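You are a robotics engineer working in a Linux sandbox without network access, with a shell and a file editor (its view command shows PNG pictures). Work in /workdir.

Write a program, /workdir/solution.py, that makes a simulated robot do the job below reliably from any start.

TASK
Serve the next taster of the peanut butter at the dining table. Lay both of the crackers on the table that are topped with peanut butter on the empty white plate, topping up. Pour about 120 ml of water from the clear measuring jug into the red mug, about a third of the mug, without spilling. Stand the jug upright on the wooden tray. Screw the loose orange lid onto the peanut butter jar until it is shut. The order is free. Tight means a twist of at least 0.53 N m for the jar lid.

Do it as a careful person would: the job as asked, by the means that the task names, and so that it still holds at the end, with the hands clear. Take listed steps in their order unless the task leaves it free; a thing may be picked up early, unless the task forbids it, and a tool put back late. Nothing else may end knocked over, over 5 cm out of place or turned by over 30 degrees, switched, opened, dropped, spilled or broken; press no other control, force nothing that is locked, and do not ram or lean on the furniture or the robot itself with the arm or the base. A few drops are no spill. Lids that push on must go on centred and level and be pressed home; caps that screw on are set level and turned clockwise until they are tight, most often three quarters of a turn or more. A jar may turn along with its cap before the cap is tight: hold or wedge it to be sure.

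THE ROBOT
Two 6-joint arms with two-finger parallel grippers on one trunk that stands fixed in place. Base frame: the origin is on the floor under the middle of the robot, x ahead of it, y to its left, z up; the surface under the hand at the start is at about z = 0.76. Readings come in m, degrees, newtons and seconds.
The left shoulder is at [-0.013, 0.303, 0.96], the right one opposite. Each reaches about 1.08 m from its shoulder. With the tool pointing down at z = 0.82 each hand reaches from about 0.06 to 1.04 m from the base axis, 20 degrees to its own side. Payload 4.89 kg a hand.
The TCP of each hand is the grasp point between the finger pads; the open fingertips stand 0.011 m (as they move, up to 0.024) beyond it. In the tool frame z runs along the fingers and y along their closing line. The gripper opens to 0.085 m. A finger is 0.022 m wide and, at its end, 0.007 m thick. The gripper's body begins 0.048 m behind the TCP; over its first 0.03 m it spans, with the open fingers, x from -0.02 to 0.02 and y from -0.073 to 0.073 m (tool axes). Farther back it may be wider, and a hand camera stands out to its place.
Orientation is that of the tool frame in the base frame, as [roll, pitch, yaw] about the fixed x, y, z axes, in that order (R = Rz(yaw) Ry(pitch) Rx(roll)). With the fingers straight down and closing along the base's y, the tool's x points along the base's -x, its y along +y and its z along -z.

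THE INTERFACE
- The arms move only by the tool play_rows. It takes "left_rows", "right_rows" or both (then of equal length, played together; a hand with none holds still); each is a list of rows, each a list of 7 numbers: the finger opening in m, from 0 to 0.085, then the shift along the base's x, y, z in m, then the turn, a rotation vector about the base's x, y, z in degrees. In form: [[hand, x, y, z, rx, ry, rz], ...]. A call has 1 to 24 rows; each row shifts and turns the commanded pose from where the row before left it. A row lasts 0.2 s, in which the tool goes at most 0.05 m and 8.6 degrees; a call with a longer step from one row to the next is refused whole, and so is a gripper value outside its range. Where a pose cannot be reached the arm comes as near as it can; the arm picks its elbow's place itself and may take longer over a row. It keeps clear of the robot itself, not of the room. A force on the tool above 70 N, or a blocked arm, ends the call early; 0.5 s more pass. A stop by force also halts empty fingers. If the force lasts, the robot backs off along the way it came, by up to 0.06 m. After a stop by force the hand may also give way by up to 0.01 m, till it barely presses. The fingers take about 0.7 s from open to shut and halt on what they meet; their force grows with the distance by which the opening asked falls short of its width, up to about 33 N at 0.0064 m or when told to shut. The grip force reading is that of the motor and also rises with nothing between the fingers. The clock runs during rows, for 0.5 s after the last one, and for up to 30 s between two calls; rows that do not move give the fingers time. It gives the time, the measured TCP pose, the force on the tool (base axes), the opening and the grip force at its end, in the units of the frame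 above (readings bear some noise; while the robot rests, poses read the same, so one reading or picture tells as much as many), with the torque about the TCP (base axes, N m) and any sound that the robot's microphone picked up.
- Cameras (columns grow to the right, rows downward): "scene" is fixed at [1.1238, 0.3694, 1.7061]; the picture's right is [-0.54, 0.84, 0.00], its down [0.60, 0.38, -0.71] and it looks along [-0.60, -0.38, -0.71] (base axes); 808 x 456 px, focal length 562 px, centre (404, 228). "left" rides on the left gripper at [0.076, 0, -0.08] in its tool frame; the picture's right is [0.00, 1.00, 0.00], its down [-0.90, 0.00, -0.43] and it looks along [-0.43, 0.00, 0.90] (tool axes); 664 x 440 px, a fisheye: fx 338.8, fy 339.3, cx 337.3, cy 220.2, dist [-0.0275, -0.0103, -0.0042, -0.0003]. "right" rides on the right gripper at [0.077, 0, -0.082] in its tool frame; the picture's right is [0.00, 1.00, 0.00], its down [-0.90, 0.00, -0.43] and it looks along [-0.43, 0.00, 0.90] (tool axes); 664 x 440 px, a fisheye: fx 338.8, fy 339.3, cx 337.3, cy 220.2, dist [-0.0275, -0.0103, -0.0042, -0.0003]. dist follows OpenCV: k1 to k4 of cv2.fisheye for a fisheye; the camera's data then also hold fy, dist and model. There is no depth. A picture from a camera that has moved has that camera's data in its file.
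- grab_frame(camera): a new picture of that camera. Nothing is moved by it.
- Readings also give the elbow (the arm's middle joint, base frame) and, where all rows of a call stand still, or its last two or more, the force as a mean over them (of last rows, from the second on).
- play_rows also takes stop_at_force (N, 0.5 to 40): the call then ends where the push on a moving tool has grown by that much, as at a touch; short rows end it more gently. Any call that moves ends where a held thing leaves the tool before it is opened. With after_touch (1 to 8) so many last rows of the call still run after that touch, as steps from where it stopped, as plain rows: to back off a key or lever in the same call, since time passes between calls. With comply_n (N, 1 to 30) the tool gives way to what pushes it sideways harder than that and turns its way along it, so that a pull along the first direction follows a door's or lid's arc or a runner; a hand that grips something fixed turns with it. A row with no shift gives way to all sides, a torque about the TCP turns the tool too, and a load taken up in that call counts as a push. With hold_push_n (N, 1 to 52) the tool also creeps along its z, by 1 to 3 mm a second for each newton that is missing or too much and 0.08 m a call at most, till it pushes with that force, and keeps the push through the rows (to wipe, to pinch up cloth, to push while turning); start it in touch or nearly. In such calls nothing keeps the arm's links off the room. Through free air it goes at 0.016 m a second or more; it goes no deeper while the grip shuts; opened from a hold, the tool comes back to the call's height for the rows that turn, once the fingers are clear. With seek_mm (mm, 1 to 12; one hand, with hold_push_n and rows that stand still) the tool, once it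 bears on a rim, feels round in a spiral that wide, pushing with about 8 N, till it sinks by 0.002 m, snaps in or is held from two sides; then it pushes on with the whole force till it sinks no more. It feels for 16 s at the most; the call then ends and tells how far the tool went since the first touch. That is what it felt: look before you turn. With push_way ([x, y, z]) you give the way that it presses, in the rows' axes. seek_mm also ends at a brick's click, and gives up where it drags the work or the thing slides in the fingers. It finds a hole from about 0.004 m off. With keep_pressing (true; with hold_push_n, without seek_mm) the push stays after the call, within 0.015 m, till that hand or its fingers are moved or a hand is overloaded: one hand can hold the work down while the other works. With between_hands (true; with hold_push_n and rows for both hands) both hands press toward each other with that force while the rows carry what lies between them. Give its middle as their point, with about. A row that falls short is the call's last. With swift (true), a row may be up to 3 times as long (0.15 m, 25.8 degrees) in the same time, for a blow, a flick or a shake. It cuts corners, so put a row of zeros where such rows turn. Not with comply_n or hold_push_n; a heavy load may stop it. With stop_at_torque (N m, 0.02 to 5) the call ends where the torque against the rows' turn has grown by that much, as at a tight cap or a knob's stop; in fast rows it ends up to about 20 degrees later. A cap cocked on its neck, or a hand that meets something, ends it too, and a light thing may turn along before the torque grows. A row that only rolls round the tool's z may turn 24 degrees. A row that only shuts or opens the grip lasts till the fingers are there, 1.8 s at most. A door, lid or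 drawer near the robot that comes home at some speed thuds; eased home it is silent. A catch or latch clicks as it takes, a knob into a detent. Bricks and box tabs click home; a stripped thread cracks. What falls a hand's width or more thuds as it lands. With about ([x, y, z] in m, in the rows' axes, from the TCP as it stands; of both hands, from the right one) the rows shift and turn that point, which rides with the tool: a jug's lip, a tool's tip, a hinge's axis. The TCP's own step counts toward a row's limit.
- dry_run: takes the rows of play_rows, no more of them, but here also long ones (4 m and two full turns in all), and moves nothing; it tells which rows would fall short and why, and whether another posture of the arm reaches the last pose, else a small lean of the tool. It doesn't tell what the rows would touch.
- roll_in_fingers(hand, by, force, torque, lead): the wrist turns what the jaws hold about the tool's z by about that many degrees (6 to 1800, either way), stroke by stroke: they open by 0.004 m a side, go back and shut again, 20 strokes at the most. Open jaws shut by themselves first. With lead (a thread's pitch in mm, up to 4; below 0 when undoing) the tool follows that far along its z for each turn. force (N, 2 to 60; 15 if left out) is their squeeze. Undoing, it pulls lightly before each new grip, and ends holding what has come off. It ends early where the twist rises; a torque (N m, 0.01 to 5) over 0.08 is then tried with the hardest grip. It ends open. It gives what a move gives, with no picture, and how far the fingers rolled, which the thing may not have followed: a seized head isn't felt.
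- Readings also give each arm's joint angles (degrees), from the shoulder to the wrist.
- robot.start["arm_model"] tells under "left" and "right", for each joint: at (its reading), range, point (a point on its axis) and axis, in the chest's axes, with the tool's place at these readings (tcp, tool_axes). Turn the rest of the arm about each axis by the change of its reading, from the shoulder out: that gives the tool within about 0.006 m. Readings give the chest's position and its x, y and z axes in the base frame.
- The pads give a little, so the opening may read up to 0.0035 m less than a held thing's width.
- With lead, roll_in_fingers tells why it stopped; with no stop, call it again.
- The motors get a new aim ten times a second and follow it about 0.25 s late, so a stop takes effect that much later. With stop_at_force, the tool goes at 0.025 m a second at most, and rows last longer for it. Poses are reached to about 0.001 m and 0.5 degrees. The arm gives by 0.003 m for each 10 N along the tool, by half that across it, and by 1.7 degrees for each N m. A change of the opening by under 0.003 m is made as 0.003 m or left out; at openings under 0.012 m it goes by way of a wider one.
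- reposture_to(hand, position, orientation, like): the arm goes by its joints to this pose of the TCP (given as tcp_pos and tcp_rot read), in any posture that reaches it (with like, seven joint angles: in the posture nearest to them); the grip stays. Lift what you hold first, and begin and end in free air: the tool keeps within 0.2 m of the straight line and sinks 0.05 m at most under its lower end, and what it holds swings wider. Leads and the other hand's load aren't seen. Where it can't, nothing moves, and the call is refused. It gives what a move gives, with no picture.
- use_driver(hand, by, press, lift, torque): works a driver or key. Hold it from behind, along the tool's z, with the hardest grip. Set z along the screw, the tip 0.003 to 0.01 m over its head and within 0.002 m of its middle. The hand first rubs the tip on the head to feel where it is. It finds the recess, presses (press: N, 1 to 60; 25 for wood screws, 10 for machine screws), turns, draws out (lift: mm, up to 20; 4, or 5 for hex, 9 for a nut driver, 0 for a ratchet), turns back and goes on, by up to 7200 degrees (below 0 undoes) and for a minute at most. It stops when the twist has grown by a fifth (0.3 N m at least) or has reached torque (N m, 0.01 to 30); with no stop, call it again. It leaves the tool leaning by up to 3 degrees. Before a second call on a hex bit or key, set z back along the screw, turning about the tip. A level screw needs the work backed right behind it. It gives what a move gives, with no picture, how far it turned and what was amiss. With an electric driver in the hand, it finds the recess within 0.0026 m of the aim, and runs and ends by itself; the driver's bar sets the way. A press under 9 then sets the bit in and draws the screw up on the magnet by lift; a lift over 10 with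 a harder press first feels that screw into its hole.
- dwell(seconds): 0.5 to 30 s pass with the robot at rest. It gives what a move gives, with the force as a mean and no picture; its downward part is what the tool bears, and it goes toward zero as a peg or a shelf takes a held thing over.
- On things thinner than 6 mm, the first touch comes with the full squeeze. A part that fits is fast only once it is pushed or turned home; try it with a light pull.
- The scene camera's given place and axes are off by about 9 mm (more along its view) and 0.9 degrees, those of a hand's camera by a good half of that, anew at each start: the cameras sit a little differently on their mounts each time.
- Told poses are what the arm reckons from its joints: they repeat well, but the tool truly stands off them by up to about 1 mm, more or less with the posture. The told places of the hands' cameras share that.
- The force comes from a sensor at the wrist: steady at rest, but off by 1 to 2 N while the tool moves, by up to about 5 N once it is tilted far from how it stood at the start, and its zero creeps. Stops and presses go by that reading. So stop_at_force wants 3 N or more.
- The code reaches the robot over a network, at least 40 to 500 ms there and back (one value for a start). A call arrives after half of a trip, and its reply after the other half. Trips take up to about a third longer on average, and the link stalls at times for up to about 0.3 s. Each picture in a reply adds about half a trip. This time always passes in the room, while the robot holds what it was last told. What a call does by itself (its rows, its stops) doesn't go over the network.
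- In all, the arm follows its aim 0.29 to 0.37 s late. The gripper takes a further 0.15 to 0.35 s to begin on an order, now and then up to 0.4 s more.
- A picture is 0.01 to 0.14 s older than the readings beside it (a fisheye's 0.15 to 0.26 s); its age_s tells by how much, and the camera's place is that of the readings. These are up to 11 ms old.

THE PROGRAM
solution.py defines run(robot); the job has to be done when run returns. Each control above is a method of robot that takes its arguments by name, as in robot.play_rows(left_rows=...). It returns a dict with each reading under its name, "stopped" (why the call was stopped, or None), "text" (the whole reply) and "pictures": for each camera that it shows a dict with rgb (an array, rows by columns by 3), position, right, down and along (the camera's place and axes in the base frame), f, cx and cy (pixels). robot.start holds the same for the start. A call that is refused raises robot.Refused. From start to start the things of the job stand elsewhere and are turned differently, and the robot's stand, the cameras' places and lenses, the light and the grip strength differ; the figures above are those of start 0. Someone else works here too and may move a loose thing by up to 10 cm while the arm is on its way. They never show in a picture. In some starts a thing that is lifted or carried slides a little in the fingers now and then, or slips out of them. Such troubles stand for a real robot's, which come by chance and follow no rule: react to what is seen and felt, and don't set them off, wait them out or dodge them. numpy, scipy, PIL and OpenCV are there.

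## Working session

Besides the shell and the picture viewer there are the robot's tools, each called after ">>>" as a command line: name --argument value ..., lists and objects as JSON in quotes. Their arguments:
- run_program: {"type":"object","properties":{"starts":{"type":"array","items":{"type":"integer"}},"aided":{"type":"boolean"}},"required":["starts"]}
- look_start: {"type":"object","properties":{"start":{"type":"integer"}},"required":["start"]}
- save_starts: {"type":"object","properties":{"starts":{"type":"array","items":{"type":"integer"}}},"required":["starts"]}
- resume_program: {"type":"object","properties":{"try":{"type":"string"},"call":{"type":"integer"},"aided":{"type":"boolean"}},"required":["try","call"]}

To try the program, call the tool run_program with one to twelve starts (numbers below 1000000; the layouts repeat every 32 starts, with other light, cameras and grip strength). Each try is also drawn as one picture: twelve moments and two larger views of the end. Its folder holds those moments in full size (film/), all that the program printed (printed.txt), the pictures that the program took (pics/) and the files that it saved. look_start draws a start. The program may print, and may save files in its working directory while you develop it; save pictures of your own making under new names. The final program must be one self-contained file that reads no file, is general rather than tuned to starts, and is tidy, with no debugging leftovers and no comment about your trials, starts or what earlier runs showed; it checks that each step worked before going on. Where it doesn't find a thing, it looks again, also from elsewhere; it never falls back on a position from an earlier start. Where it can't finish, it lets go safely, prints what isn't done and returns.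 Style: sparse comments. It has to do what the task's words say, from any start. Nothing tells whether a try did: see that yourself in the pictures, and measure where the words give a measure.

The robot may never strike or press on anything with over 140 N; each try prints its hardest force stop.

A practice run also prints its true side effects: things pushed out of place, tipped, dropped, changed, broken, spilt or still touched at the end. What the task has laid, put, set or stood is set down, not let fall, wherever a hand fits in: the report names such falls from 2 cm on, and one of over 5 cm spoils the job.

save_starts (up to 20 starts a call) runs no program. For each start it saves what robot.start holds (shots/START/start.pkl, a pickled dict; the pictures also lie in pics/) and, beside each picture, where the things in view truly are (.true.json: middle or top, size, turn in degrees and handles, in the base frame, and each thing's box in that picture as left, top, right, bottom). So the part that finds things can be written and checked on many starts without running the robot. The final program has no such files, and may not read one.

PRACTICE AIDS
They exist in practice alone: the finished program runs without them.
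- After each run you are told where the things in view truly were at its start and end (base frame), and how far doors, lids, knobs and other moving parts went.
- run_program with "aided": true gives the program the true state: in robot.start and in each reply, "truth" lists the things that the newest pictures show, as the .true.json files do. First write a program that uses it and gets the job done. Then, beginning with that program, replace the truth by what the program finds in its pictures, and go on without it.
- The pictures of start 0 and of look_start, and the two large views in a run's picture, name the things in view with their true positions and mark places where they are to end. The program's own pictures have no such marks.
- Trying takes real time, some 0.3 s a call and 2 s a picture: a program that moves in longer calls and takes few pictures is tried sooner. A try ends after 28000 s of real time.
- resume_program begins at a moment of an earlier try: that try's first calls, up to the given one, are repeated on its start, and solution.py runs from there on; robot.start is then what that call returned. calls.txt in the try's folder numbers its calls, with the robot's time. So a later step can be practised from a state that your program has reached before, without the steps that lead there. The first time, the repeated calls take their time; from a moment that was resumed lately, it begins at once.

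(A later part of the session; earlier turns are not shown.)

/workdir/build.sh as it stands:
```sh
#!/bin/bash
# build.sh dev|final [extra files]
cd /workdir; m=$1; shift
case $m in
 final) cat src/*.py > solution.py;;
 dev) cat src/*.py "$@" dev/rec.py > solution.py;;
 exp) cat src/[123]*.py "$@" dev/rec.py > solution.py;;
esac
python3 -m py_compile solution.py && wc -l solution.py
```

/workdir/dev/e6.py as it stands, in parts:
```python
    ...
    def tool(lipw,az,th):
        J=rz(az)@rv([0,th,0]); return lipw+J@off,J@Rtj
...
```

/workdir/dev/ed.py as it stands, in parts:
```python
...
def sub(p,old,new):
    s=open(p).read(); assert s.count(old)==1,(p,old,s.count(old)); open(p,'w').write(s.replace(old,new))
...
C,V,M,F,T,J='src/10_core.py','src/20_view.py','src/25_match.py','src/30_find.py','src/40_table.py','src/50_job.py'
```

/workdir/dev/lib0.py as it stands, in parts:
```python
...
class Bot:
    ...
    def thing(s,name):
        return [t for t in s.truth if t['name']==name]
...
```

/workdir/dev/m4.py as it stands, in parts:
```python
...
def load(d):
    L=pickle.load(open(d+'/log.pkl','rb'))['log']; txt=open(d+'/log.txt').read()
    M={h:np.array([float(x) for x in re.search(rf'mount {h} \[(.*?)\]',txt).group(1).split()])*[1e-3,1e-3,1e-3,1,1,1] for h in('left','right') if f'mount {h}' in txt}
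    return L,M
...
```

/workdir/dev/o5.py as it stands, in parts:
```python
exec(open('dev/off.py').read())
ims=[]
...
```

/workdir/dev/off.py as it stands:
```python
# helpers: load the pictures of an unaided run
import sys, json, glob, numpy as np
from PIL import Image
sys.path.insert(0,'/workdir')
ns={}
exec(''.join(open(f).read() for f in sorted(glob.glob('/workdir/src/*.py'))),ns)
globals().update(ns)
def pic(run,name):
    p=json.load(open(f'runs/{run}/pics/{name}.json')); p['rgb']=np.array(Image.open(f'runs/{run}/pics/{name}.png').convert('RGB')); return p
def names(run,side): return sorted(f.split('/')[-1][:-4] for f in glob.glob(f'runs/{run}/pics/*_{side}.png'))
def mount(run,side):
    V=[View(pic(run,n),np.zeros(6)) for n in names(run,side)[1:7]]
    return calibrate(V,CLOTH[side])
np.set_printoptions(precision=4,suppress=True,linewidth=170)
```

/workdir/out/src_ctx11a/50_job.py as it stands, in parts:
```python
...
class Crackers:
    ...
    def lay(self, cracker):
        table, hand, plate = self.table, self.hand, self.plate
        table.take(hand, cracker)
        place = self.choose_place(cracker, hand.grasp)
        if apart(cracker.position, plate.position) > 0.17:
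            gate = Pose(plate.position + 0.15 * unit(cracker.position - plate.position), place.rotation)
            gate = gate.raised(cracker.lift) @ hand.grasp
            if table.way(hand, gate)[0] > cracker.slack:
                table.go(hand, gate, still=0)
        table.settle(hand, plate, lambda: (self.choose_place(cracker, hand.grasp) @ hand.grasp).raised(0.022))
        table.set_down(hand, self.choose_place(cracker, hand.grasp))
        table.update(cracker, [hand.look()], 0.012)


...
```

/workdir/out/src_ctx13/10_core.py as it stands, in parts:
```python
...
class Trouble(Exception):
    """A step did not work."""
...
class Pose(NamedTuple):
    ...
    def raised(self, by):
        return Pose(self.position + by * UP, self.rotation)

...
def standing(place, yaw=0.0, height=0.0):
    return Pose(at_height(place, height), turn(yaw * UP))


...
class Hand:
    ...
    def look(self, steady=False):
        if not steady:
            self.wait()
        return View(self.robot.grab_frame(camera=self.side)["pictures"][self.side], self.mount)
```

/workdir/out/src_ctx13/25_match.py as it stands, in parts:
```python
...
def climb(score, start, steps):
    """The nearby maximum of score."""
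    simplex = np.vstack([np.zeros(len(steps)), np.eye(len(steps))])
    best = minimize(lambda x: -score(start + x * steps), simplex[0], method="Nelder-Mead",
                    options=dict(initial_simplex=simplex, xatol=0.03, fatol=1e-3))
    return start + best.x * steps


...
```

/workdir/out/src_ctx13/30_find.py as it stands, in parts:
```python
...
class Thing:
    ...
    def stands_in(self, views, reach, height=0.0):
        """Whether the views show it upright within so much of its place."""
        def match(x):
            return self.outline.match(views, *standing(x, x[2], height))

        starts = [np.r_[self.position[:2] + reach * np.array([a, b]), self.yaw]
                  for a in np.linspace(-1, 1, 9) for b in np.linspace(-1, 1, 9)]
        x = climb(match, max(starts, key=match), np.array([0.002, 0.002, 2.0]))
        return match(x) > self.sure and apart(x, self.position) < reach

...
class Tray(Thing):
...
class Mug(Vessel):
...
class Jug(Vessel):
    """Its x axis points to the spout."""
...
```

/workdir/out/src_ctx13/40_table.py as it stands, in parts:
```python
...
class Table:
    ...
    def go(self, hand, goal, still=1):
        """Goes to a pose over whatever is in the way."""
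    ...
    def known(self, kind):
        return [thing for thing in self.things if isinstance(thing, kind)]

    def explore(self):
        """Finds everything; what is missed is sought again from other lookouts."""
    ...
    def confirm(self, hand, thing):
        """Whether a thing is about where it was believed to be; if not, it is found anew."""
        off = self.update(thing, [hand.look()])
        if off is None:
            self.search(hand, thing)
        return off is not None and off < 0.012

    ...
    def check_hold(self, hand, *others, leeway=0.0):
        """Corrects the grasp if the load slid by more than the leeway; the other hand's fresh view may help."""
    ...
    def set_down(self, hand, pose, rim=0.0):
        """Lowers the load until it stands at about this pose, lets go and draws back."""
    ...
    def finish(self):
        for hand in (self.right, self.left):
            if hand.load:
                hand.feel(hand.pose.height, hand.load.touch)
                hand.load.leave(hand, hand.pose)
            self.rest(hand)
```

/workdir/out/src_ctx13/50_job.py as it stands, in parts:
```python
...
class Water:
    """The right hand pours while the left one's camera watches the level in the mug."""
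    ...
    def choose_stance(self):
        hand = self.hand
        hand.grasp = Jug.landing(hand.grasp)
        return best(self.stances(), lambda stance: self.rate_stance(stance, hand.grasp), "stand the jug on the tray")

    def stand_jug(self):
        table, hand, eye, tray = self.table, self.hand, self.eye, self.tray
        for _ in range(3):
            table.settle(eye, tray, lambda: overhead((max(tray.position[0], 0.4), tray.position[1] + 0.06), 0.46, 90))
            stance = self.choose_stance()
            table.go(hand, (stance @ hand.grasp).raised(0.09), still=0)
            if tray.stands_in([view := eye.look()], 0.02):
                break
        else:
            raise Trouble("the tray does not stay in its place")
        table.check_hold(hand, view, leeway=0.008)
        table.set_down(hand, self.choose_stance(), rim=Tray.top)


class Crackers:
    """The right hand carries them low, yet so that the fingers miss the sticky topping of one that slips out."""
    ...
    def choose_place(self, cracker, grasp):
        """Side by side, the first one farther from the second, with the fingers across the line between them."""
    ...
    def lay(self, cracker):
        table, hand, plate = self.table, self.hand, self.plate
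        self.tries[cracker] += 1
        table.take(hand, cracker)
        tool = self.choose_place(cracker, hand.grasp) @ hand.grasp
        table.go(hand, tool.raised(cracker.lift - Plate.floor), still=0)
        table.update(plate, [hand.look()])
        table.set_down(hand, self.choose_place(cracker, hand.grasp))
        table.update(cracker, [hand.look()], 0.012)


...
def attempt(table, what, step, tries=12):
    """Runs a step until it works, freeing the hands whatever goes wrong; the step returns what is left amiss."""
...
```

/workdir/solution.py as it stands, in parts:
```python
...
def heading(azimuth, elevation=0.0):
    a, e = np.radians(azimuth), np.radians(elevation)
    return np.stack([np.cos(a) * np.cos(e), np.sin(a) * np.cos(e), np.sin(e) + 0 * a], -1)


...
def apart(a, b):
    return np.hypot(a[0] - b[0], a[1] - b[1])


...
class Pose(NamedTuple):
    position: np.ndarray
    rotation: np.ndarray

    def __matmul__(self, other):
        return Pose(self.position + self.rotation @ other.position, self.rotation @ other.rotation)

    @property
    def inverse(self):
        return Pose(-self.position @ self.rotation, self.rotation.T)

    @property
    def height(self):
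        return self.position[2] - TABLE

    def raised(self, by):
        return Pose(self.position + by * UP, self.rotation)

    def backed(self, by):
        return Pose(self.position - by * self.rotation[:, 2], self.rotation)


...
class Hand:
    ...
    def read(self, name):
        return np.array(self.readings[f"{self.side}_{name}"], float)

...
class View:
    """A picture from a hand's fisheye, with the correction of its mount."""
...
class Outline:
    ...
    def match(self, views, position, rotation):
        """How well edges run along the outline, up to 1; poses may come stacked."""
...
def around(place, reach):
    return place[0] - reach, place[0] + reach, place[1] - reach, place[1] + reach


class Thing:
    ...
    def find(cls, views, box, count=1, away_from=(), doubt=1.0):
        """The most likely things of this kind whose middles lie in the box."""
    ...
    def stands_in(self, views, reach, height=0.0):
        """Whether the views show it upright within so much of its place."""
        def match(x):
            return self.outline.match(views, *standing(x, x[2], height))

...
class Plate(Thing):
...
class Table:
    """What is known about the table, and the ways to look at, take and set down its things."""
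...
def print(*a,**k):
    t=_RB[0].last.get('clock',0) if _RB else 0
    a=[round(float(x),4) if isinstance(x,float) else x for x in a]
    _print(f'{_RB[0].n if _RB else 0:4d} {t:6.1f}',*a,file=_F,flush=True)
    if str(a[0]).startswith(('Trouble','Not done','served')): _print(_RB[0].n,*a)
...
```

>>> run_program --starts '[113017,114330,118269]' --aided true

```text
start 113017: the program ran to its end; ended at 217 s after 124 calls; force stops 0; side effects: none; picture: runs/046_start113017/film.png
truly, at the start (base frame, m): topped cracker middle [0.57, -0.374, 0.762], turned 178.0 degrees; snack plate middle [0.67, -0.08, 0.77], turned -180.0 degrees; topped cracker middle [0.539, -0.487, 0.762], turned -89.0 degrees; measuring jug middle [0.447, -0.144, 0.832], turned -165.0 degrees; mug middle [0.411, 0.156, 0.807], turned -93.0 degrees; wooden tray middle [0.42, 0.425, 0.791], turned 31.0 degrees; peanut butter jar middle [0.822, -0.348, 0.808], turned -10.0 degrees; peanut butter dollop middle [0.569, -0.374, 0.769]; peanut butter dollop middle [0.539, -0.486, 0.768]; pine cone middle [0.679, -0.709, 0.943], turned -160.0 degrees; mini pumpkin middle [0.44, -0.728, 0.957], turned -160.0 degrees; pepper shaker cap middle [0.653, -0.682, 0.864], turned -180.0 degrees; frozen button middle [0.493, -0.674, 0.837], slid to -0.0 (shut 0.0, open 0.002); salt shaker cap middle [0.713, -0.682, 0.864], turned -180.0 degrees; jar lid middle [0.649, -0.256, 0.77], turned -180.0 degrees; brew button middle [0.87, -0.662, 1.02], slid to -0.0 (shut 0.0, open 0.002)
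truly, at the end (base frame, m): topped cracker middle [0.57, -0.374, 0.762], turned 178.0 degrees; snack plate middle [0.67, -0.08, 0.77], turned -180.0 degrees; topped cracker middle [0.539, -0.487, 0.762], turned -89.0 degrees; measuring jug middle [0.447, -0.144, 0.832], turned -165.0 degrees; mug middle [0.411, 0.156, 0.807], turned -93.0 degrees; wooden tray middle [0.42, 0.425, 0.791], turned 31.0 degrees; peanut butter jar middle [0.822, -0.348, 0.808], turned -10.0 degrees; teaspoon middle [0.755, 0.085, 0.767], turned -85.0 degrees; teaspoon middle [0.812, 0.09, 0.767], turned -92.0 degrees; jar lid middle [0.649, -0.256, 0.77], turned -180.0 degrees; tasting card middle [0.72, -0.318, 0.76], its own corners [[0.816, -0.271, 0.76], [0.647, -0.24, 0.76], [0.624, -0.364, 0.76], [0.793, -0.395, 0.76]], 100% lying open; slice of bread middle [0.958, 0.116, 0.773]; bread plate middle [0.958, 0.115, 0.77], turned 180.0 degrees; mug middle [0.735, 0.255, 0.807], turned 150.0 degrees; peanut butter dollop middle [0.569, -0.374, 0.769]
truly, parts that move: frozen button slides from 0 (shut) to 2 (open) mm: -0 at the start, -0 to -0 on the way, -0 at the end; brew button slides from 0 (shut) to 2 (open) mm: -0 at the start, -0 to -0 on the way, -0 at the end; reheat button slides from 0 (shut) to 2 (open) mm: -0 at the start, -0 to -0 on the way, -0 at the end; stop button slides from 0 (shut) to 2 (open) mm: -0 at the start, -0 to -0 on the way, -0 at the end
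48 served 0.1 3 yaw -119 None err 100.0 rating 0.67
53 served 0.06 19 yaw -114 0.0587 err 1.8 rating 0.27
58 served 0.1 43 yaw -113 None err 100.0 rating 0.27
63 served 0.06 70 yaw -108 0.0588 err 1.5 rating 0.29
68 served 0.1 84 yaw -105 None err 100.0 rating 0.29
73 served 0.06 121 yaw -102 0.0582 err 1.8 rating 0.27
78 served 0.1 131 yaw -97 None err 100.0 rating 0.27
83 served 0.06 155 yaw -100 None err 60.0 rating 0.27
89 served 0.1 184 yaw 66 None err 100.0 rating 0.27
94 served 0.06 196 yaw 80 0.0599 err 0.1 rating 0.3
99 served 0.1 234 yaw 58 None err 100.0 rating 0.3
104 served 0.06 255 yaw 72 None err 60.0 rating 0.3
109 served 0.1 261 yaw 70 None err 100.0 rating 0.3
114 served 0.06 286 yaw 67 0.0603 err 1.7 rating 0.27
119 served 0.1 307 yaw 60 0.0996 err 1.1 rating 0.34
124 served 0.06 337 yaw 64 0.0606 err 0.6 rating 0.31

start 114330: the program ran to its end; ended at 178 s after 123 calls; force stops 0; side effects: none; picture: runs/046_start114330/film.png
truly, at the start (base frame, m): topped cracker middle [0.705, -0.443, 0.762], turned -19.0 degrees; snack plate middle [0.62, -0.08, 0.77], turned 180.0 degrees; topped cracker middle [0.471, -0.231, 0.762], turned 104.0 degrees; measuring jug middle [0.296, -0.183, 0.832], turned 30.0 degrees; mug middle [0.307, 0.037, 0.807], turned -14.0 degrees; wooden tray middle [0.409, 0.324, 0.791], turned 176.0 degrees; peanut butter jar middle [0.533, -0.427, 0.808], turned -54.0 degrees; mini pumpkin middle [0.39, -0.728, 0.957], turned -160.0 degrees; frozen button middle [0.443, -0.674, 0.837], slid to -0.0 (shut 0.0, open 0.002); pine cone middle [0.629, -0.709, 0.943], turned -160.0 degrees; reheat button middle [0.443, -0.674, 0.813], slid to -0.0 (shut 0.0, open 0.002); browning dial middle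 [0.37, -0.657, 0.809], turned to 100.0 degrees (shut 0.0, open 250.0); pepper shaker cap middle [0.603, -0.682, 0.864], turned 180.0 degrees; silk flower bunch middle [0.374, -0.855, 1.049], turned 180.0 degrees; cancel button middle [0.443, -0.674, 0.789], slid to -0.0 (shut 0.0, open 0.002); toaster lever middle [0.392, -0.778, 0.865], slid to -0.0 (shut 0.0, open 0.06)
truly, at the end (base frame, m): topped cracker middle [0.705, -0.443, 0.762], turned -19.0 degrees; snack plate middle [0.62, -0.08, 0.77], turned 180.0 degrees; topped cracker middle [0.471, -0.231, 0.762], turned 104.0 degrees; measuring jug middle [0.296, -0.183, 0.832], turned 30.0 degrees; mug middle [0.307, 0.037, 0.807], turned -14.0 degrees; wooden tray middle [0.409, 0.324, 0.791], turned 176.0 degrees; peanut butter jar middle [0.533, -0.427, 0.808], turned -54.0 degrees; teaspoon middle [0.705, 0.085, 0.767], turned -85.0 degrees; teaspoon middle [0.762, 0.09, 0.767], turned -92.0 degrees; jar lid middle [0.598, -0.256, 0.77], turned 180.0 degrees; tasting card middle [0.67, -0.318, 0.76], its own corners [[0.766, -0.272, 0.76], [0.597, -0.24, 0.76], [0.574, -0.364, 0.76], [0.743, -0.396, 0.76]], 100% lying open; peanut butter dollop middle [0.471, -0.232, 0.768]; slice of bread middle [0.908, 0.115, 0.773]; bread plate middle [0.908, 0.115, 0.77], turned 180.0 degrees; mug middle [0.685, 0.255, 0.807], turned 150.0 degrees; peanut butter dollop middle [0.706, -0.444, 0.769]
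truly, parts that move: frozen button slides from 0 (shut) to 2 (open) mm: -0 at the start, -0 to -0 on the way, -0 at the end; reheat button slides from 0 (shut) to 2 (open) mm: -0 at the start, -0 to -0 on the way, -0 at the end; browning dial turns from 0 (shut) to 250 (open) degrees: 100 at the start, 100 to 100 on the way, 100 at the end; cancel button slides from 0 (shut) to 2 (open) mm: -0 at the start, -0 to -0 on the way, -0 at the end; toaster lever slides from 0 (shut) to 60 (open) mm: -0 at the start, -0 to -0 on the way, -0 at the end; brew button slides from 0 (shut) to 2 (open) mm: -0 at the start, -0 to -0 on the way, -0 at the end; stop button slides from 0 (shut) to 2 (open) mm: -0 at the start, -0 to -0 on the way, -0 at the end; coffee maker lid turns from 0 (shut) to 100 (open) degrees: -0 at the start, -0 to -0 on the way, -0 at the end
48 served 0.1 -10 yaw -92 None err 100.0 rating 0.57
53 served 0.06 15 yaw -86 None err 60.0 rating 0.57
58 served 0.1 39 yaw -89 None err 100.0 rating 0.57
63 served 0.06 65 yaw -82 None err 60.0 rating 0.57
68 served 0.1 85 yaw -80 None err 100.0 rating 0.57
73 served 0.06 108 yaw -76 None err 60.0 rating 0.57
78 served 0.1 142 yaw -69 None err 100.0 rating 0.57
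83 served 0.06 164 yaw -70 0.0571 err 3.2 rating 0.27
88 served 0.1 190 yaw -62 None err 100.0 rating 0.27
93 served 0.06 210 yaw -68 None err 60.0 rating 0.27
98 served 0.1 228 yaw -62 None err 100.0 rating 0.27
103 served 0.06 251 yaw -72 None err 60.0 rating 0.27
108 served 0.1 268 yaw -72 None err 100.0 rating 0.27
113 served 0.06 299 yaw -80 None err 60.0 rating 0.27
118 served 0.1 309 yaw -86 None err 100.0 rating 0.27
123 served 0.06 335 yaw -85 None err 60.0 rating 0.27

start 118269: the program ran to its end; ended at 182 s after 113 calls; force stops 0; side effects: none; picture: runs/046_start118269/film.png
truly, at the start (base frame, m): topped cracker middle [0.514, -0.326, 0.762], turned 11.0 degrees; snack plate middle [0.62, -0.03, 0.77], turned 180.0 degrees; topped cracker middle [0.559, -0.411, 0.762], turned 77.0 degrees; measuring jug middle [0.325, -0.259, 0.832], turned -77.0 degrees; mug middle [0.438, 0.079, 0.807], turned 131.0 degrees; wooden tray middle [0.391, 0.389, 0.791], turned 18.0 degrees; peanut butter jar middle [0.675, -0.455, 0.808], turned -151.0 degrees; pine cone middle [0.629, -0.659, 0.943], turned -160.0 degrees; pepper shaker cap middle [0.603, -0.632, 0.864], turned 180.0 degrees; mini pumpkin middle [0.39, -0.678, 0.957], turned -160.0 degrees; salt shaker cap middle [0.663, -0.632, 0.864], turned 180.0 degrees; peanut butter dollop middle [0.558, -0.412, 0.768]; frozen button middle [0.443, -0.624, 0.837], slid to -0.0 (shut 0.0, open 0.002); brew button middle [0.82, -0.612, 1.02], slid to -0.0 (shut 0.0, open 0.002); vinegar cruet cap middle [0.605, -0.692, 0.864], turned 180.0 degrees; peanut butter dollop middle [0.515, -0.326, 0.769]
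truly, at the end (base frame, m): topped cracker middle [0.514, -0.326, 0.762], turned 11.0 degrees; snack plate middle [0.62, -0.03, 0.77], turned 180.0 degrees; topped cracker middle [0.559, -0.411, 0.762], turned 77.0 degrees; measuring jug middle [0.325, -0.259, 0.832], turned -77.0 degrees; mug middle [0.438, 0.079, 0.807], turned 131.0 degrees; wooden tray middle [0.391, 0.389, 0.791], turned 18.0 degrees; peanut butter jar middle [0.675, -0.455, 0.808], turned -151.0 degrees; teaspoon middle [0.705, 0.135, 0.767], turned -85.0 degrees; teaspoon middle [0.762, 0.14, 0.767], turned -92.0 degrees; jar lid middle [0.599, -0.206, 0.77], turned 180.0 degrees; tasting card middle [0.67, -0.268, 0.76], its own corners [[0.766, -0.222, 0.76], [0.597, -0.19, 0.76], [0.574, -0.314, 0.76], [0.743, -0.346, 0.76]], 100% lying open; slice of bread middle [0.908, 0.165, 0.773]; bread plate middle [0.908, 0.165, 0.77], turned 180.0 degrees; mug middle [0.685, 0.305, 0.807], turned 150.0 degrees; peanut butter dollop middle [0.515, -0.326, 0.769]; peanut butter dollop middle [0.558, -0.412, 0.768]
truly, parts that move: frozen button slides from 0 (shut) to 2 (open) mm: -0 at the start, -0 to -0 on the way, -0 at the end; brew button slides from 0 (shut) to 2 (open) mm: -0 at the start, -0 to -0 on the way, -0 at the end; stop button slides from 0 (shut) to 2 (open) mm: -0 at the start, -0 to -0 on the way, -0 at the end; coffee maker lid turns from 0 (shut) to 100 (open) degrees: -0 at the start, -0 to -0 on the way, -0 at the end
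48 served 0.1 9 yaw -112 None err 100.0 rating 0.6
53 served 0.06 16 yaw -106 None err 60.0 rating 0.6
58 served 0.1 35 yaw -108 None err 100.0 rating 0.6
63 served 0.06 60 yaw -102 None err 60.0 rating 0.6
68 served 0.1 88 yaw -98 None err 100.0 rating 0.6
73 served 0.06 114 yaw -135 0.0584 err 1.7 rating 0.28
73 served oor 0.1 144
78 served 0.06 150 yaw -151 0.0589 err 1.1 rating 0.27
78 served oor 0.1 171
83 served 0.06 207 yaw -52 None err 60.0 rating 0.27
88 served 0.1 225 yaw -88 0.1 err 0.5 rating 0.33
93 served 0.06 256 yaw -98 0.0597 err 0.5 rating 0.27
98 served 0.1 266 yaw -101 None err 100.0 rating 0.27
103 served 0.06 300 yaw -106 0.0609 err 1.5 rating 0.28
108 served 0.1 318 yaw -113 None err 100.0 rating 0.28
113 served 0.06 329 yaw -108 None err 60.0 rating 0.28
```

```bash
cd /workdir; cp out/solution_045.py solution.py; cat > dev/pm2.py <<'E'
exec(open('dev/off.py').read())
import re
class T0:
    things=[]
    update=Table.update
def info(plate0,v):
    p=Plate(plate0.copy()); m=p.outline.match([v],*p.pose); si=p.stands_in([v],0.012)
    off=T0().update(p,[v]); return m,si,off,p
if sys.argv[1]=='still':
  for d in sorted(sum((glob.glob(f'runs/{r}_*') for r in sys.argv[2:]),[])):
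    run=d.split('/')[1]; m=mount(run,'right'); N=names(run,'right'); out=[]
    plate=None
    for n in N[7:]:
        j=json.load(open(f'{d}/pics/{n}.json')); z=j['position'][2]
        if abs(z-1.041)<.004 and j['right'][1]>.99:
            v=View(pic(run,n),m); F=Plate.find([v],around(v.position+[.1,.05,0],.04))
            if F and F[0].rating>.35: plate=F[0].position
        if z<.91 and plate is not None and apart(j['position'],plate)<.13:
            v=View(pic(run,n),m); mt,si,off,p=info(plate,v)
            out.append(f'{n[:3]}:{mt:.2f}{"" if si else " NOSTAND"} {"NONE" if off is None else round(off*1e3,1)} r{p.rating:.2f}')
    print(run[9:],' | '.join(out),flush=True)
else:
  for d in sorted(glob.glob('runs/046_*')):
    run=d.split('/')[1]; m=mount(run,'right'); N=names(run,'right')[7:]
    L=[l.split() for l in open(d+'/printed.txt') if 'served' in l and 'oor' not in l]
    v=View(pic(run,N[0]),m); true=Plate.find([v],around(v.position+[.1,.05,0],.04))[0].position
    out=[]
    for n,l in zip(N[1:],L):
        v=View(pic(run,n),m); b=true+float(l[2])*heading(float(l[3])); mt,si,off,p=info(b,v)
        F=Plate.find([v],around(b,.13),2,doubt=.5)
        print(run[9:],l[2],l[3],f'match {mt:.2f}',si,off and round(off,3),[(round(f.rating,2),round(1e3*apart(f.position,true))) for f in F])
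E
python3 dev/pm2.py still 043 044 > /tmp/a.txt & python3 dev/pm2.py still 045 037 > /tmp/b.txt; python3 dev/pm2.py moved; wait; cat /tmp/a.txt /tmp/b.txt
```

```text
113017 0.1 3 match -0.00 False None [(0.19, 2), (0.12, 197)]
113017 0.06 19 match -0.02 False 0.059 [(0.28, 2), (0.1, 133)]
113017 0.1 43 match 0.04 False None [(0.26, 3), (0.12, 225)]
113017 0.06 70 match 0.06 False 0.058 [(0.3, 2), (0.12, 187)]
113017 0.1 84 match 0.07 False None [(0.26, 1), (0.13, 197)]
113017 0.06 121 match 0.10 False 0.058 [(0.28, 2), (0.11, 196)]
113017 0.1 131 match -0.01 False None [(0.27, 1), (0.13, 197)]
113017 0.06 155 match -0.01 False None [(0.21, 1), (0.14, 197)]
113017 0.1 184 match -0.03 False None [(0.29, 1), (0.13, 162)]
113017 0.06 196 match -0.03 False 0.06 [(0.31, 0), (0.15, 118)]
113017 0.1 234 match -0.04 False None [(0.22, 2), (0.15, 159)]
113017 0.06 255 match 0.06 False None [(0.25, 2), (0.18, 105)]
113017 0.1 261 match -0.02 False None [(0.22, 3), (0.17, 138)]
113017 0.06 286 match 0.01 False 0.06 [(0.27, 2), (0.1, 126)]
113017 0.1 307 match -0.02 False 0.099 [(0.33, 1), (0.13, 103)]
113017 0.06 337 match -0.03 False 0.061 [(0.31, 1), (0.11, 193)]
114330 0.1 -10 match 0.05 False None [(0.17, 2), (0.09, 176)]
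114330 0.06 15 match 0.05 False None [(0.17, 4), (0.11, 124)]
114330 0.1 39 match 0.07 True None [(0.14, 1)]
114330 0.06 65 match 0.09 False 0.058 [(0.26, 5), (0.1, 196)]
114330 0.1 85 match 0.03 True None [(0.22, 3), (0.09, 224)]
114330 0.06 108 match 0.01 False None [(0.22, 3), (0.12, 195)]
114330 0.1 142 match 0.03 False None [(0.25, 2), (0.1, 241)]
114330 0.06 164 match -0.02 False 0.056 [(0.27, 4), (0.12, 173)]
114330 0.1 190 match -0.08 False None [(0.14, 4), (0.13, 197)]
114330 0.06 210 match 0.00 False None [(0.16, 3), (0.13, 196)]
114330 0.1 228 match 0.00 False None [(0.26, 1), (0.13, 172)]
114330 0.06 251 match -0.03 False None [(0.2, 1), (0.13, 116)]
114330 0.1 268 match 0.03 False None [(0.19, 2), (0.1, 196)]
114330 0.06 299 match 0.02 False None [(0.22, 2), (0.09, 165)]
114330 0.1 309 match -0.03 False None [(0.26, 2), (0.09, 191)]
114330 0.06 335 match 0.03 False None [(0.23, 2), (0.09, 125)]
118269 0.1 9 match -0.06 False None [(0.17, 3), (0.11, 196)]
118269 0.06 16 match 0.06 False None [(0.22, 3), (0.11, 126)]
118269 0.1 35 match 0.02 False None [(0.24, 3), (0.11, 211)]
118269 0.06 60 match 0.06 False None [(0.25, 3), (0.12, 166)]
118269 0.1 88 match 0.06 True None [(0.22, 2), (0.12, 199)]
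118269 0.06 114 match 0.05 False 0.058 [(0.28, 2), (0.15, 201)]
118269 0.06 150 match 0.00 False 0.059 [(0.26, 1), (0.11, 168)]
118269 0.06 207 match -0.04 False None [(0.16, 3), (0.12, 177)]
118269 0.1 225 match -0.02 False None [(0.32, 0), (0.13, 136)]
118269 0.06 256 match -0.00 False 0.06 [(0.27, 0), (0.12, 198)]
118269 0.1 266 match -0.01 False None [(0.23, 1), (0.1, 197)]
118269 0.06 300 match -0.00 False 0.061 [(0.26, 2), (0.09, 125)]
118269 0.1 318 match -0.03 False 0.101 [(0.33, 1), (0.09, 174)]
118269 0.06 329 match 0.05 False None [(0.23, 1)]
84131 343:0.70 2.1 r0.60 | 368:0.56 0.6 r0.40
85444 396:0.42 1.9 r0.37 | 421:0.52 1.5 r0.40
86757 343:0.58 0.3 r0.39 | 368:0.32 NONE r0.00
88070 337:0.56 2.2 r0.45 | 364:0.58 0.9 r0.37
89383 351:0.48 2.8 r0.38 | 378:0.58 0.5 r0.39
90696 366:0.66 2.1 r0.48 | 391:0.62 1.0 r0.45
92009 398:0.57 1.9 r0.45 | 424:0.56 1.3 r0.42
93322 341:0.54 1.6 r0.46 | 366:0.59 0.6 r0.40
94635 420:0.55 0.9 r0.37
95948 454:0.53 1.7 r0.43 | 479:0.54 1.0 r0.41
101200 343:0.63 2.2 r0.53 | 368:0.59 2.1 r0.46
102513 352:0.61 0.5 r0.41 | 378:0.59 1.0 r0.43
103826 341:0.43 1.8 r0.30 | 367:0.60 0.2 r0.38
105139 355:0.63 1.0 r0.44 | 380:0.42 2.0 r0.31
106452 344:0.67 1.6 r0.50 | 370:0.58 1.9 r0.44
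107765 346:0.55 2.2 r0.45 | 373:0.67 0.0 r0.47
109078 334:0.64 2.2 r0.56 | 376:0.54 1.1 r0.40
110391 338:0.60 1.3 r0.49 | 432:0.59 0.6 r0.42
111704 350:0.63 0.5 r0.45 | 376:0.55 1.2 r0.40
97261 380:0.19 NONE r0.00 | 406:0.34 NONE r0.00
98574 357:0.59 0.9 r0.40 | 417:0.53 1.5 r0.40
99887 435:0.58 0.3 r0.38
71001 357:0.58 1.7 r0.48 | 413:0.52 1.7 r0.37
72314 362:0.58 0.9 r0.40 | 386:0.34 NONE r0.00
73627 345:0.66 0.6 r0.51 | 369:0.52 1.5 r0.37
74940 351:0.56 3.1 r0.50 | 375:0.63 1.3 r0.45
76253 359:0.58 1.4 r0.42 | 398:0.56 0.6 r0.42
77566 359:0.53 2.8 r0.46 | 383:0.46 1.8 r0.36
78879 368:0.60 2.6 r0.47 | 394:0.57 1.4 r0.43
80192 381:0.57 2.5 r0.49 | 421:0.61 0.6 r0.46
81505 361:0.57 2.9 r0.46 | 385:0.61 0.8 r0.44
82818 
113017 398:0.56 1.8 r0.48 | 423:0.57 1.7 r0.40
114330 401:0.31 NONE r0.00
115643 410:0.65 0.2 r0.45 | 469:0.45 1.0 r0.25
116956 381:0.57 2.5 r0.47
118269 359:0.53 0.9 r0.41
119582 340:0.64 2.2 r0.52 | 366:0.57 1.0 r0.42
120895 349:0.29 2.7 r0.23 | 376:0.43 1.8 r0.38
122208 366:0.60 2.8 r0.54 | 393:0.62 0.7 r0.48
123521 369:0.63 2.2 r0.50 | 394:0.62 1.7 r0.44
124834 385:0.49 2.4 r0.45 | 411:0.54 1.7 r0.42
```

```bash
cd /workdir; cat > dev/pm3.py <<'E'
exec(open('dev/off.py').read())
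class T0:
    things=[]
    update=Table.update
def fitted(th,views,reach):
    match=lambda x: th.outline.match(views,*standing(x,x[2],0))
    starts=[np.r_[th.position[:2]+reach*np.array([a,b]),th.yaw] for a in np.linspace(-1,1,9) for b in np.linspace(-1,1,9)]
    x=climb(match,max(starts,key=match),np.array([.002,.002,2.])); return round(float(match(x)),2),round(1e3*apart(x,th.position),1)
mode=sys.argv[1]
if mode=='plate':
  R=[]
  for d in sorted(sum((glob.glob(f'runs/{r}_*') for r in ('037','043','044','045')),[])):
    run=d.split('/')[1]; m=mount(run,'right'); N=names(run,'right'); plate=None
    for n in N[7:]:
        j=json.load(open(f'{d}/pics/{n}.json')); z=j['position'][2]
        if abs(z-1.041)<.004 and j['right'][1]>.99:
            v=View(pic(run,n),m); F=Plate.find([v],around(v.position+[.1,.05,0],.04))
            if F and F[0].rating>.35: plate=F[0].position
        if z<.91 and plate is not None and apart(j['position'],plate)<.13:
            R.append((*fitted(Plate(plate),[View(pic(run,n),m)],.008),run[9:],n))
  print('still, worst match',sorted(R)[:8],'farthest',sorted(r[1] for r in R)[-8:],len(R))
  R=[]
  for d in sorted(glob.glob('runs/046_*')):
    run=d.split('/')[1]; m=mount(run,'right'); N=names(run,'right')[7:]
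    L=[l.split() for l in open(d+'/printed.txt') if 'served' in l and 'oor' not in l]
    v=View(pic(run,N[0]),m); true=Plate.find([v],around(v.position+[.1,.05,0],.04))[0].position
    for n,l in zip(N[1:],L):
        R.append(fitted(Plate(true+float(l[2])*heading(float(l[3]))),[View(pic(run,n),m)],.008))
  print('moved',sorted(R)[-12:])
else:
  rng=np.random.default_rng(0)
  for d in sorted(glob.glob('runs/045_*')):
    run=d.split('/')[1]; m=mount(run,'left'); N=names(run,'left')[7:]
    H=[n for n in N if abs(json.load(open(f'{d}/pics/{n}.json'))['position'][2]-1.301)<.005]
    v0,v1=(View(pic(run,n),m) for n in H[:2])
    tray=Tray.find([v0],Tray.zone)[0]; true,yaw=tray.position,tray.yaw
    print(run[9:],H,'still',fitted(tray,[v1],.02),'update',T0().update(tray,[v1]),round(tray.rating,2),end=' ')
    for dist in (.035,.06,.1):
        ok=miss=bad=0
        for az in range(0,360,30):
            t=Tray(true+dist*heading(yaw+az)); t.yaw=yaw+rng.uniform(-10,10)
            ok+=t.stands_in([v1],.02)
            if az%90==0:
                off=T0().update(t,[v1]); miss+=off is None; bad+=off is not None and apart(t.position,true)>.01
        print(f'| {dist}: fooled {ok}/12 upd none {miss}/4 wrong {bad}',end=' ')
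    print(flush=True)
E
python3 dev/pm3.py plate > /tmp/a.txt & python3 dev/pm3.py tray; wait; cat /tmp/a.txt
```

```text
113017 ['174_left', '181_left', '191_left'] still (0.78, np.float64(1.3)) update 0.0014238535565272174 0.58 | 0.035: fooled 4/12 upd none 0/4 wrong 0 | 0.06: fooled 1/12 upd none 0/4 wrong 0 | 0.1: fooled 2/12 upd none 0/4 wrong 0 
114330 ['176_left', '181_left', '191_left'] still (0.71, np.float64(0.6)) update 0.0005812534680758885 0.54 | 0.035: fooled 1/12 upd none 0/4 wrong 0 | 0.06: fooled 0/12 upd none 0/4 wrong 0 | 0.1: fooled 1/12 upd none 0/4 wrong 0 
115643 ['165_left', '170_left', '180_left'] still (0.69, np.float64(1.4)) update 0.001272291701619391 0.54 | 0.035: fooled 2/12 upd none 0/4 wrong 0 | 0.06: fooled 3/12 upd none 0/4 wrong 0 | 0.1: fooled 1/12 upd none 0/4 wrong 0 
116956 ['172_left', '179_left', '190_left'] still (0.69, np.float64(0.7)) update 0.0015982659617252428 0.56 | 0.035: fooled 1/12 upd none 0/4 wrong 0 | 0.06: fooled 0/12 upd none 0/4 wrong 0 | 0.1: fooled 2/12 upd none 0/4 wrong 0 
118269 ['165_left', '172_left', '182_left'] still (0.8, np.float64(0.5)) update 0.007517967999589785 0.63 | 0.035: fooled 1/12 upd none 0/4 wrong 0 | 0.06: fooled 1/12 upd none 0/4 wrong 0 | 0.1: fooled 1/12 upd none 0/4 wrong 0 
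119582 ['174_left', '180_left', '190_left'] still (0.75, np.float64(0.5)) update 0.006521007963681214 0.62 | 0.035: fooled 0/12 upd none 0/4 wrong 0 | 0.06: fooled 1/12 upd none 0/4 wrong 0 | 0.1: fooled 1/12 upd none 0/4 wrong 0 
120895 ['168_left', '172_left', '183_left'] still (0.68, np.float64(1.8)) update 0.0013548836933546294 0.5 | 0.035: fooled 1/12 upd none 0/4 wrong 0 | 0.06: fooled 3/12 upd none 0/4 wrong 0 | 0.1: fooled 2/12 upd none 0/4 wrong 0 
122208 ['177_left', '184_left', '194_left'] still (0.65, np.float64(10.4)) update 0.010379464132762285 0.44 | 0.035: fooled 2/12 upd none 0/4 wrong 3 | 0.06: fooled 2/12 upd none 0/4 wrong 2 | 0.1: fooled 0/12 upd none 0/4 wrong 2 
123521 ['172_left', '179_left', '189_left'] still (0.76, np.float64(5.8)) update 0.00581931374963488 0.56 | 0.035: fooled 3/12 upd none 0/4 wrong 0 | 0.06: fooled 1/12 upd none 0/4 wrong 0 | 0.1: fooled 1/12 upd none 0/4 wrong 0 
124834 ['173_left', '178_left', '188_left'] still (0.74, np.float64(0.1)) update 0.0002453953782630246 0.54 | 0.035: fooled 1/12 upd none 0/4 wrong 0 | 0.06: fooled 0/12 upd none 0/4 wrong 0 | 0.1: fooled 3/12 upd none 0/4 wrong 0 
still, worst match [(0.38, np.float64(1.5), '72314', '386_right'), (0.4, np.float64(1.2), '114330', '401_right'), (0.4, np.float64(2.5), '97261', '406_right'), (0.42, np.float64(2.2), '86757', '368_right'), (0.44, np.float64(5.9), '97261', '380_right'), (0.49, np.float64(3.7), '120895', '349_right'), (0.54, np.float64(1.7), '103826', '341_right'), (0.54, np.float64(2.1), '105139', '380_right')] farthest [np.float64(2.6), np.float64(2.6), np.float64(2.7), np.float64(2.7), np.float64(2.9), np.float64(3.1), np.float64(3.7), np.float64(5.9)] 77
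moved [(0.15, np.float64(7.2)), (0.15, np.float64(7.3)), (0.16, np.float64(7.0)), (0.16, np.float64(9.0)), (0.16, np.float64(9.6)), (0.17, np.float64(4.5)), (0.18, np.float64(3.2)), (0.18, np.float64(9.6)), (0.19, np.float64(6.7)), (0.21, np.float64(9.1)), (0.22, np.float64(9.8)), (0.24, np.float64(12.2))]
```

```bash
cd /workdir; cat > dev/pm4.py <<'E'
exec(open('dev/pm3.py').read().split("mode=")[0])
rng=np.random.default_rng(0); mode=sys.argv[1]
S,Mv=[],[]
def moved(cls,th,v,reach):
    for dist in (.035,.06,.09):
        for az in range(0,360,45):
            t=cls(th.position+dist*heading(th.yaw+az+rng.uniform(-20,20))); t.yaw=th.yaw+rng.uniform(-10,10)
            m,o=fitted(t,[v],reach)
            if o<1e3*reach: Mv.append(m)
            else: Mv.append(0)
for d in sorted(sum((glob.glob(f'runs/{r}_*') for r in ('037','043','044','045')),[])):
    run=d.split('/')[1]; J=lambda n:json.load(open(f'{d}/pics/{n}.json'))
    NL,NR=names(run,'left')[7:],names(run,'right')[7:]
    try:
      if mode=='tray':
        m=mount(run,'left'); H=[n for n in NL if abs(J(n)['position'][2]-1.301)<.005]
        v0,v1=(View(pic(run,n),m) for n in H[:2]); th=Tray.find([v0],Tray.zone)[0]
        S.append((*fitted(th,[v1],.02),run[9:])); moved(Tray,th,v1,.02)
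      if mode=='mug':
        m=mount(run,'left'); keys=[tuple(np.round(J(n)['position'],3)) for n in NL]; key=max(keys,key=keys.count)
        W=[n for n,k in zip(NL,keys) if np.abs(np.subtract(k,key)).max()<.002]
        v0,v1=(View(pic(run,n),m) for n in (W[0],W[3]))
        th=max(Mug.find([v0],around(v0.position,.16),2),key=lambda t:t.rating)
        S.append((*fitted(th,[v1],.006),run[9:])); moved(Mug,th,v1,.006)
      if mode=='jug':
        m=mount(run,'right'); k=next(i for i,n in enumerate(NR) if J(n)['position'][2]<1.03 and abs(J(n)['right'][2])<.3 and J(n)['along'][2]>-.85)
        if abs(J(NR[k-1])['position'][2]-1.066)>.005 or int(NR[k][:3])-int(NR[k-1][:3])>8: continue
        v0,v1=(View(pic(run,n),m) for n in (NR[k-1],NR[k]))
        th=max(Jug.find([v0],around(v0.position,.12),2),key=lambda t:t.rating)
        S.append((*fitted(th,[v1],.012),run[9:])); moved(Jug,th,v1,.012)
    except Exception as e: print(run,repr(e))
print(mode,len(S),'still',[(a,float(b),c) for a,b,c in sorted(S)[:6]],'far',sorted(float(s[1]) for s in S)[-4:])
print(' moved',len(Mv),np.percentile(Mv,[80,90,95,98,99,100]).round(2))
E
python3 dev/pm4.py tray > /tmp/a.txt & (python3 dev/pm4.py mug; python3 dev/pm4.py jug); wait; cat /tmp/a.txt; grep -n "stands_in" src/*.py
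```

```text
mug 42 still [(0.81, 3.2, '81505'), (0.82, 1.7, '80192'), (0.83, 3.1, '122208'), (0.84, 0.3, '105139'), (0.85, 2.7, '85444'), (0.86, 3.0, '123521')] far [3.1, 3.2, 3.4, 3.4]
 moved 1008 [0.06 0.13 0.19 0.25 0.28 0.39]
jug 36 still [(0.58, 1.8, '97261'), (0.59, 4.0, '113017'), (0.59, 4.1, '89383'), (0.6, 1.4, '94635'), (0.61, 0.9, '71001'), (0.63, 3.8, '86757')] far [4.0, 4.1, 5.2, 5.8]
 moved 864 [0.16 0.21 0.25 0.28 0.3  0.39]
tray 42 still [(0.59, 1.0, '95948'), (0.62, 1.1, '80192'), (0.62, 1.4, '103826'), (0.63, 1.2, '92009'), (0.64, 1.1, '72314'), (0.65, 1.3, '109078')] far [2.2, 5.8, 9.1, 10.4]
 moved 1008 [0.   0.26 0.35 0.41 0.47 0.57]
src/30_find.py:91:    def stands_in(self, views, reach, height=0.0):
src/50_job.py:28:        if not self.jug.stands_in([self.hand.look(), self.eye.look(steady=True)], 0.03, Tray.floor):
src/50_job.py:69:        if not jug.stands_in([hand.look()], 0.012):
src/50_job.py:106:        if not jug.stands_in([hand.look()], 0.008):
src/50_job.py:184:        if not mug.stands_in([view], 0.006):
src/50_job.py:255:            if tray.stands_in([view := eye.look()], 0.02):
```

```bash
cd /workdir; python3 - <<'E'
exec(open('dev/ed.py').read())
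sub(F,"        return match(x) > self.sure and apart(x, self.position) < reach","        return match(x) > self.sure + 0.1 and apart(x, self.position) < reach")
sub(J,"""            stance = self.choose_stance()
            table.go(hand, (stance @ hand.grasp).raised(0.09), still=0)
            if tray.stands_in([view := eye.look()], 0.02):
                break
""","""            stance = self.choose_stance()
            table.go(hand, (stance @ hand.grasp).raised(0.09), still=0)
            if table.confirm(eye, tray):
                break
""")
sub(J,"        table.check_hold(hand, view, leeway=0.008)\n","        table.check_hold(hand, eye.look(steady=True), leeway=0.008)\n")
sub(J,"""        table.update(plate, [hand.look()])
        table.set_down(hand, self.choose_place(cracker, hand.grasp))
""","""        if not plate.stands_in([hand.look()], 0.008):
            raise Trouble("the plate is no longer where it was")
        table.set_down(hand, place)
""")
sub(J,"""        tool = self.choose_place(cracker, hand.grasp) @ hand.grasp
        table.go(hand, tool.raised(cracker.lift - Plate.floor), still=0)
""","""        place = self.choose_place(cracker, hand.grasp)
        table.go(hand, (place @ hand.grasp).raised(cracker.lift - Plate.floor), still=0)
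""")
E
grep -n "def look" -A22 src/10_core.py; grep -n "def release" -A14 src/10_core.py
cat > dev/pm5.py <<'E'
exec(open('dev/pm3.py').read().split("mode=")[0])
rng=np.random.default_rng(0); mode=sys.argv[1]; S=[]
def fit2(th,views,reach,h):
    match=lambda x: th.outline.match(views,*standing(x,x[2],h))
    starts=[np.r_[th.position[:2]+reach*np.array([a,b]),th.yaw] for a in np.linspace(-1,1,9) for b in np.linspace(-1,1,9)]
    x=climb(match,max(starts,key=match),np.array([.002,.002,2.])); return round(float(match(x)),2),round(float(1e3*apart(x,th.position)),1)
for d in sorted(sum((glob.glob(f'runs/{r}_*') for r in ('037','043','044','045')),[])):
    run=d.split('/')[1]; J=lambda n:json.load(open(f'{d}/pics/{n}.json'))
    NL,NR=names(run,'left')[7:],names(run,'right')[7:]
    ml=mount(run,'left'); H=[n for n in NL if abs(J(n)['position'][2]-1.301)<.005]
    v0,v1=(View(pic(run,n),ml) for n in H[:2]); th=Tray.find([v0],Tray.zone)[0]
    if mode=='tray':
        off=T0().update(th,[v1]); true=th.position; e=[]
        for k in range(3):
            t=Tray(true+rng.uniform(.03,.1)*heading(th.yaw+90*rng.integers(4)+rng.uniform(-10,10))); t.yaw=th.yaw+rng.uniform(-10,10)
            o=T0().update(t,[v1]); e.append(o and round(1e3*apart(t.position,true)))
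        S.append((off and round(1e3*off),round(float(th.rating),2),*e))
    else:
        mr=mount(run,'right'); nl=H[-1]; nr=max(n for n in NR if n<nl); V=[View(pic(run,nr),mr),View(pic(run,nl),ml)]
        best_=None
        for a in (0,-.045,.045):
          for yaw in range(0,360,15):
            j=Jug(th.position+a*heading(th.yaw)+.02*heading(yaw)); j.yaw=yaw
            m=j.outline.match([v.soft for v in V],*standing(j.position,yaw,Tray.floor))
            S0=(m,j); best_=S0 if best_ is None or m>best_[0] else best_
        out=[fit2(best_[1],V,.03,Tray.floor)]
        for i,n in enumerate(NR):
            p=J(n)
            if n<H[0] and 1.0<p['position'][2]<1.05 and p['along'][2]<-.8 and abs(J(NR[i-1])['position'][2]-1.066)<.005:
                w0,w1=(View(pic(run,x),mr) for x in (NR[i-1],n)); j=max(Jug.find([w0],around(w0.position,.12),2),key=lambda t:t.rating)
                out.append(('pinch',fitted(j,[w1],.008)[0]))
        S.append((*out,run[9:]))
print(sorted(S,key=lambda s:s[0] or 0))
E
python3 dev/pm5.py tray > /tmp/a.txt & python3 dev/pm5.py jug; wait; cat /tmp/a.txt
```

```text
350:    def look(self, steady=False):
351-        if not steady:
352-            self.wait()
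353-        return View(self.robot.grab_frame(camera=self.side)["pictures"][self.side], self.mount)
343:    def release(self, opening=OPEN):
344-        self.load = None
345-        self.grip(opening)
346-
347-    def wait(self, seconds=0.5):
348-        self.note(self.robot.dwell(seconds=seconds))
349-
350-    def look(self, steady=False):
351-        if not steady:
352-            self.wait()
353-        return View(self.robot.grab_frame(camera=self.side)["pictures"][self.side], self.mount)
[((0.48, 7.7), '85444'), ((0.49, 2.9), '76253'), ((0.53, 0.7), '111704'), ((0.53, 7.2), '81505'), ((0.57, 2.0), '113017'), ((0.59, 0.2), '73627'), ((0.59, 3.5), '116956'), ((0.6, 3.9), '74940'), ((0.61, 3.6), '120895'), ((0.64, 3.3), '98574'), ((0.64, 3.6), '105139'), ((0.64, 3.8), '89383'), ((0.64, 5.3), '123521'), ((0.65, 0.8), '118269'), ((0.66, 2.6), '103826'), ((0.68, 2.7), ('pinch', 0.82), '95948'), ((0.68, 3.4), '72314'), ((0.68, 3.6), '71001'), ((0.69, 2.5), '99887'), ((0.7, 3.9), '86757'), ((0.71, 1.9), '106452'), ((0.71, 4.3), '84131'), ((0.71, 4.7), '94635'), ((0.71, 7.5), '80192'), ((0.72, 5.2), '88070'), ((0.72, 10.7), '122208'), ((0.73, 1.6), '110391'), ((0.73, 4.6), '114330'), ((0.74, 2.6), '109078'), ((0.74, 5.5), '77566'), ((0.74, 5.6), '102513'), ((0.75, 2.4), '92009'), ((0.75, 3.9), '124834'), ((0.75, 4.0), '90696'), ((0.75, 4.0), '107765'), ((0.75, 5.1), '82818'), ((0.75, 5.1), '97261'), ((0.76, 4.6), '119582'), ((0.76, 5.3), '93322'), ((0.77, 4.4), '78879'), ((0.78, 2.8), '101200'), ((0.78, 3.6), '115643')]
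[(0, 0.55, 7, 0, 6), (0, 0.54, 0, 0, 0), (0, 0.54, 0, 0, 0), (0, 0.54, 0, 0, 0), (1, 0.53, 0, 0, 2), (1, 0.46, 0, 0, 0), (1, 0.56, 0, 0, 0), (1, 0.65, 9, 9, 9), (1, 0.5, 0, 0, 0), (1, 0.6, 0, 0, 0), (1, 0.57, 0, 0, 0), (1, 0.46, 0, 7, 0), (1, 0.5, 0, 0, 0), (1, 0.42, 0, 0, 0), (1, 0.47, 0, 0, 0), (1, 0.59, 0, 0, 0), (1, 0.51, 0, 5, 7), (1, 0.52, 0, 0, 0), (1, 0.56, 5, 7, 1), (1, 0.51, 0, 0, 0), (1, 0.58, 0, 0, 0), (1, 0.54, 0, 0, 0), (1, 0.54, 0, 0, 0), (1, 0.5, 3, 9, 9), (2, 0.52, 0, 0, 10), (2, 0.55, 0, 0, 0), (2, 0.52, 0, 0, 0), (2, 0.56, 9, 2, 2), (3, 0.55, 4, 5, 5), (4, 0.6, 0, 3, 3), (4, 0.63, 4, 4, 4), (4, 0.58, 4, 1, 0), (5, 0.55, 0, 0, 0), (5, 0.51, 5, 1, 0), (6, 0.56, 7, 7, 7), (7, 0.63, 6, 6, 6), (7, 0.49, 1, 6, 6), (7, 0.62, 2, 6, 2), (8, 0.63, 0, 8, 0), (9, 0.62, 10, 10, 0), (10, 0.44, 0, 1, 11), (11, 0.51, 5, 5, 9)]
```

```bash
cd /workdir; cat > dev/pm6.py <<'E'


# tray and plate are believed to be elsewhere once the load is on its way
_N=dict(tray=0,plate=set())
def _rng(): return np.random.default_rng(int(_RB[0].last['clock']*10))
_st=Table.settle
def settle(self,hand,thing,viewpoint):
    _st(self,hand,thing,viewpoint)
    if thing.name=='tray' and not _N['tray']:
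        _N['tray']=1; thing.position=thing.position+.07*heading(thing.yaw)*np.sign(-heading(thing.yaw)[1]); print('served tray shifted')
Table.settle=settle
_tk=Table.take
def take(self,hand,thing,then=None):
    _tk(self,hand,thing,then)
    if thing.name=='cracker':
        (p,)=self.known(Plate); on=[c for c in self.known(Cracker) if c is not thing and apart(c.position,p.position)<.06]
        if len(on) not in _N['plate']:
            _N['plate'].add(len(on)); r=_rng(); d=r.uniform(.04,.1)*heading(r.uniform(-110,60))
            for t in [p]+on: t.position=t.position+d
            print('served plate shifted',d,len(on))
Table.take=take
def run(robot):
    table = Table(robot)
    table.explore()
    attempt(table,'water',Water(table).do)
    attempt(table,'crackers',Crackers(table).do)
    table.finish()
E
./build.sh dev dev/pm6.py
```

```text
2072 solution.py
```

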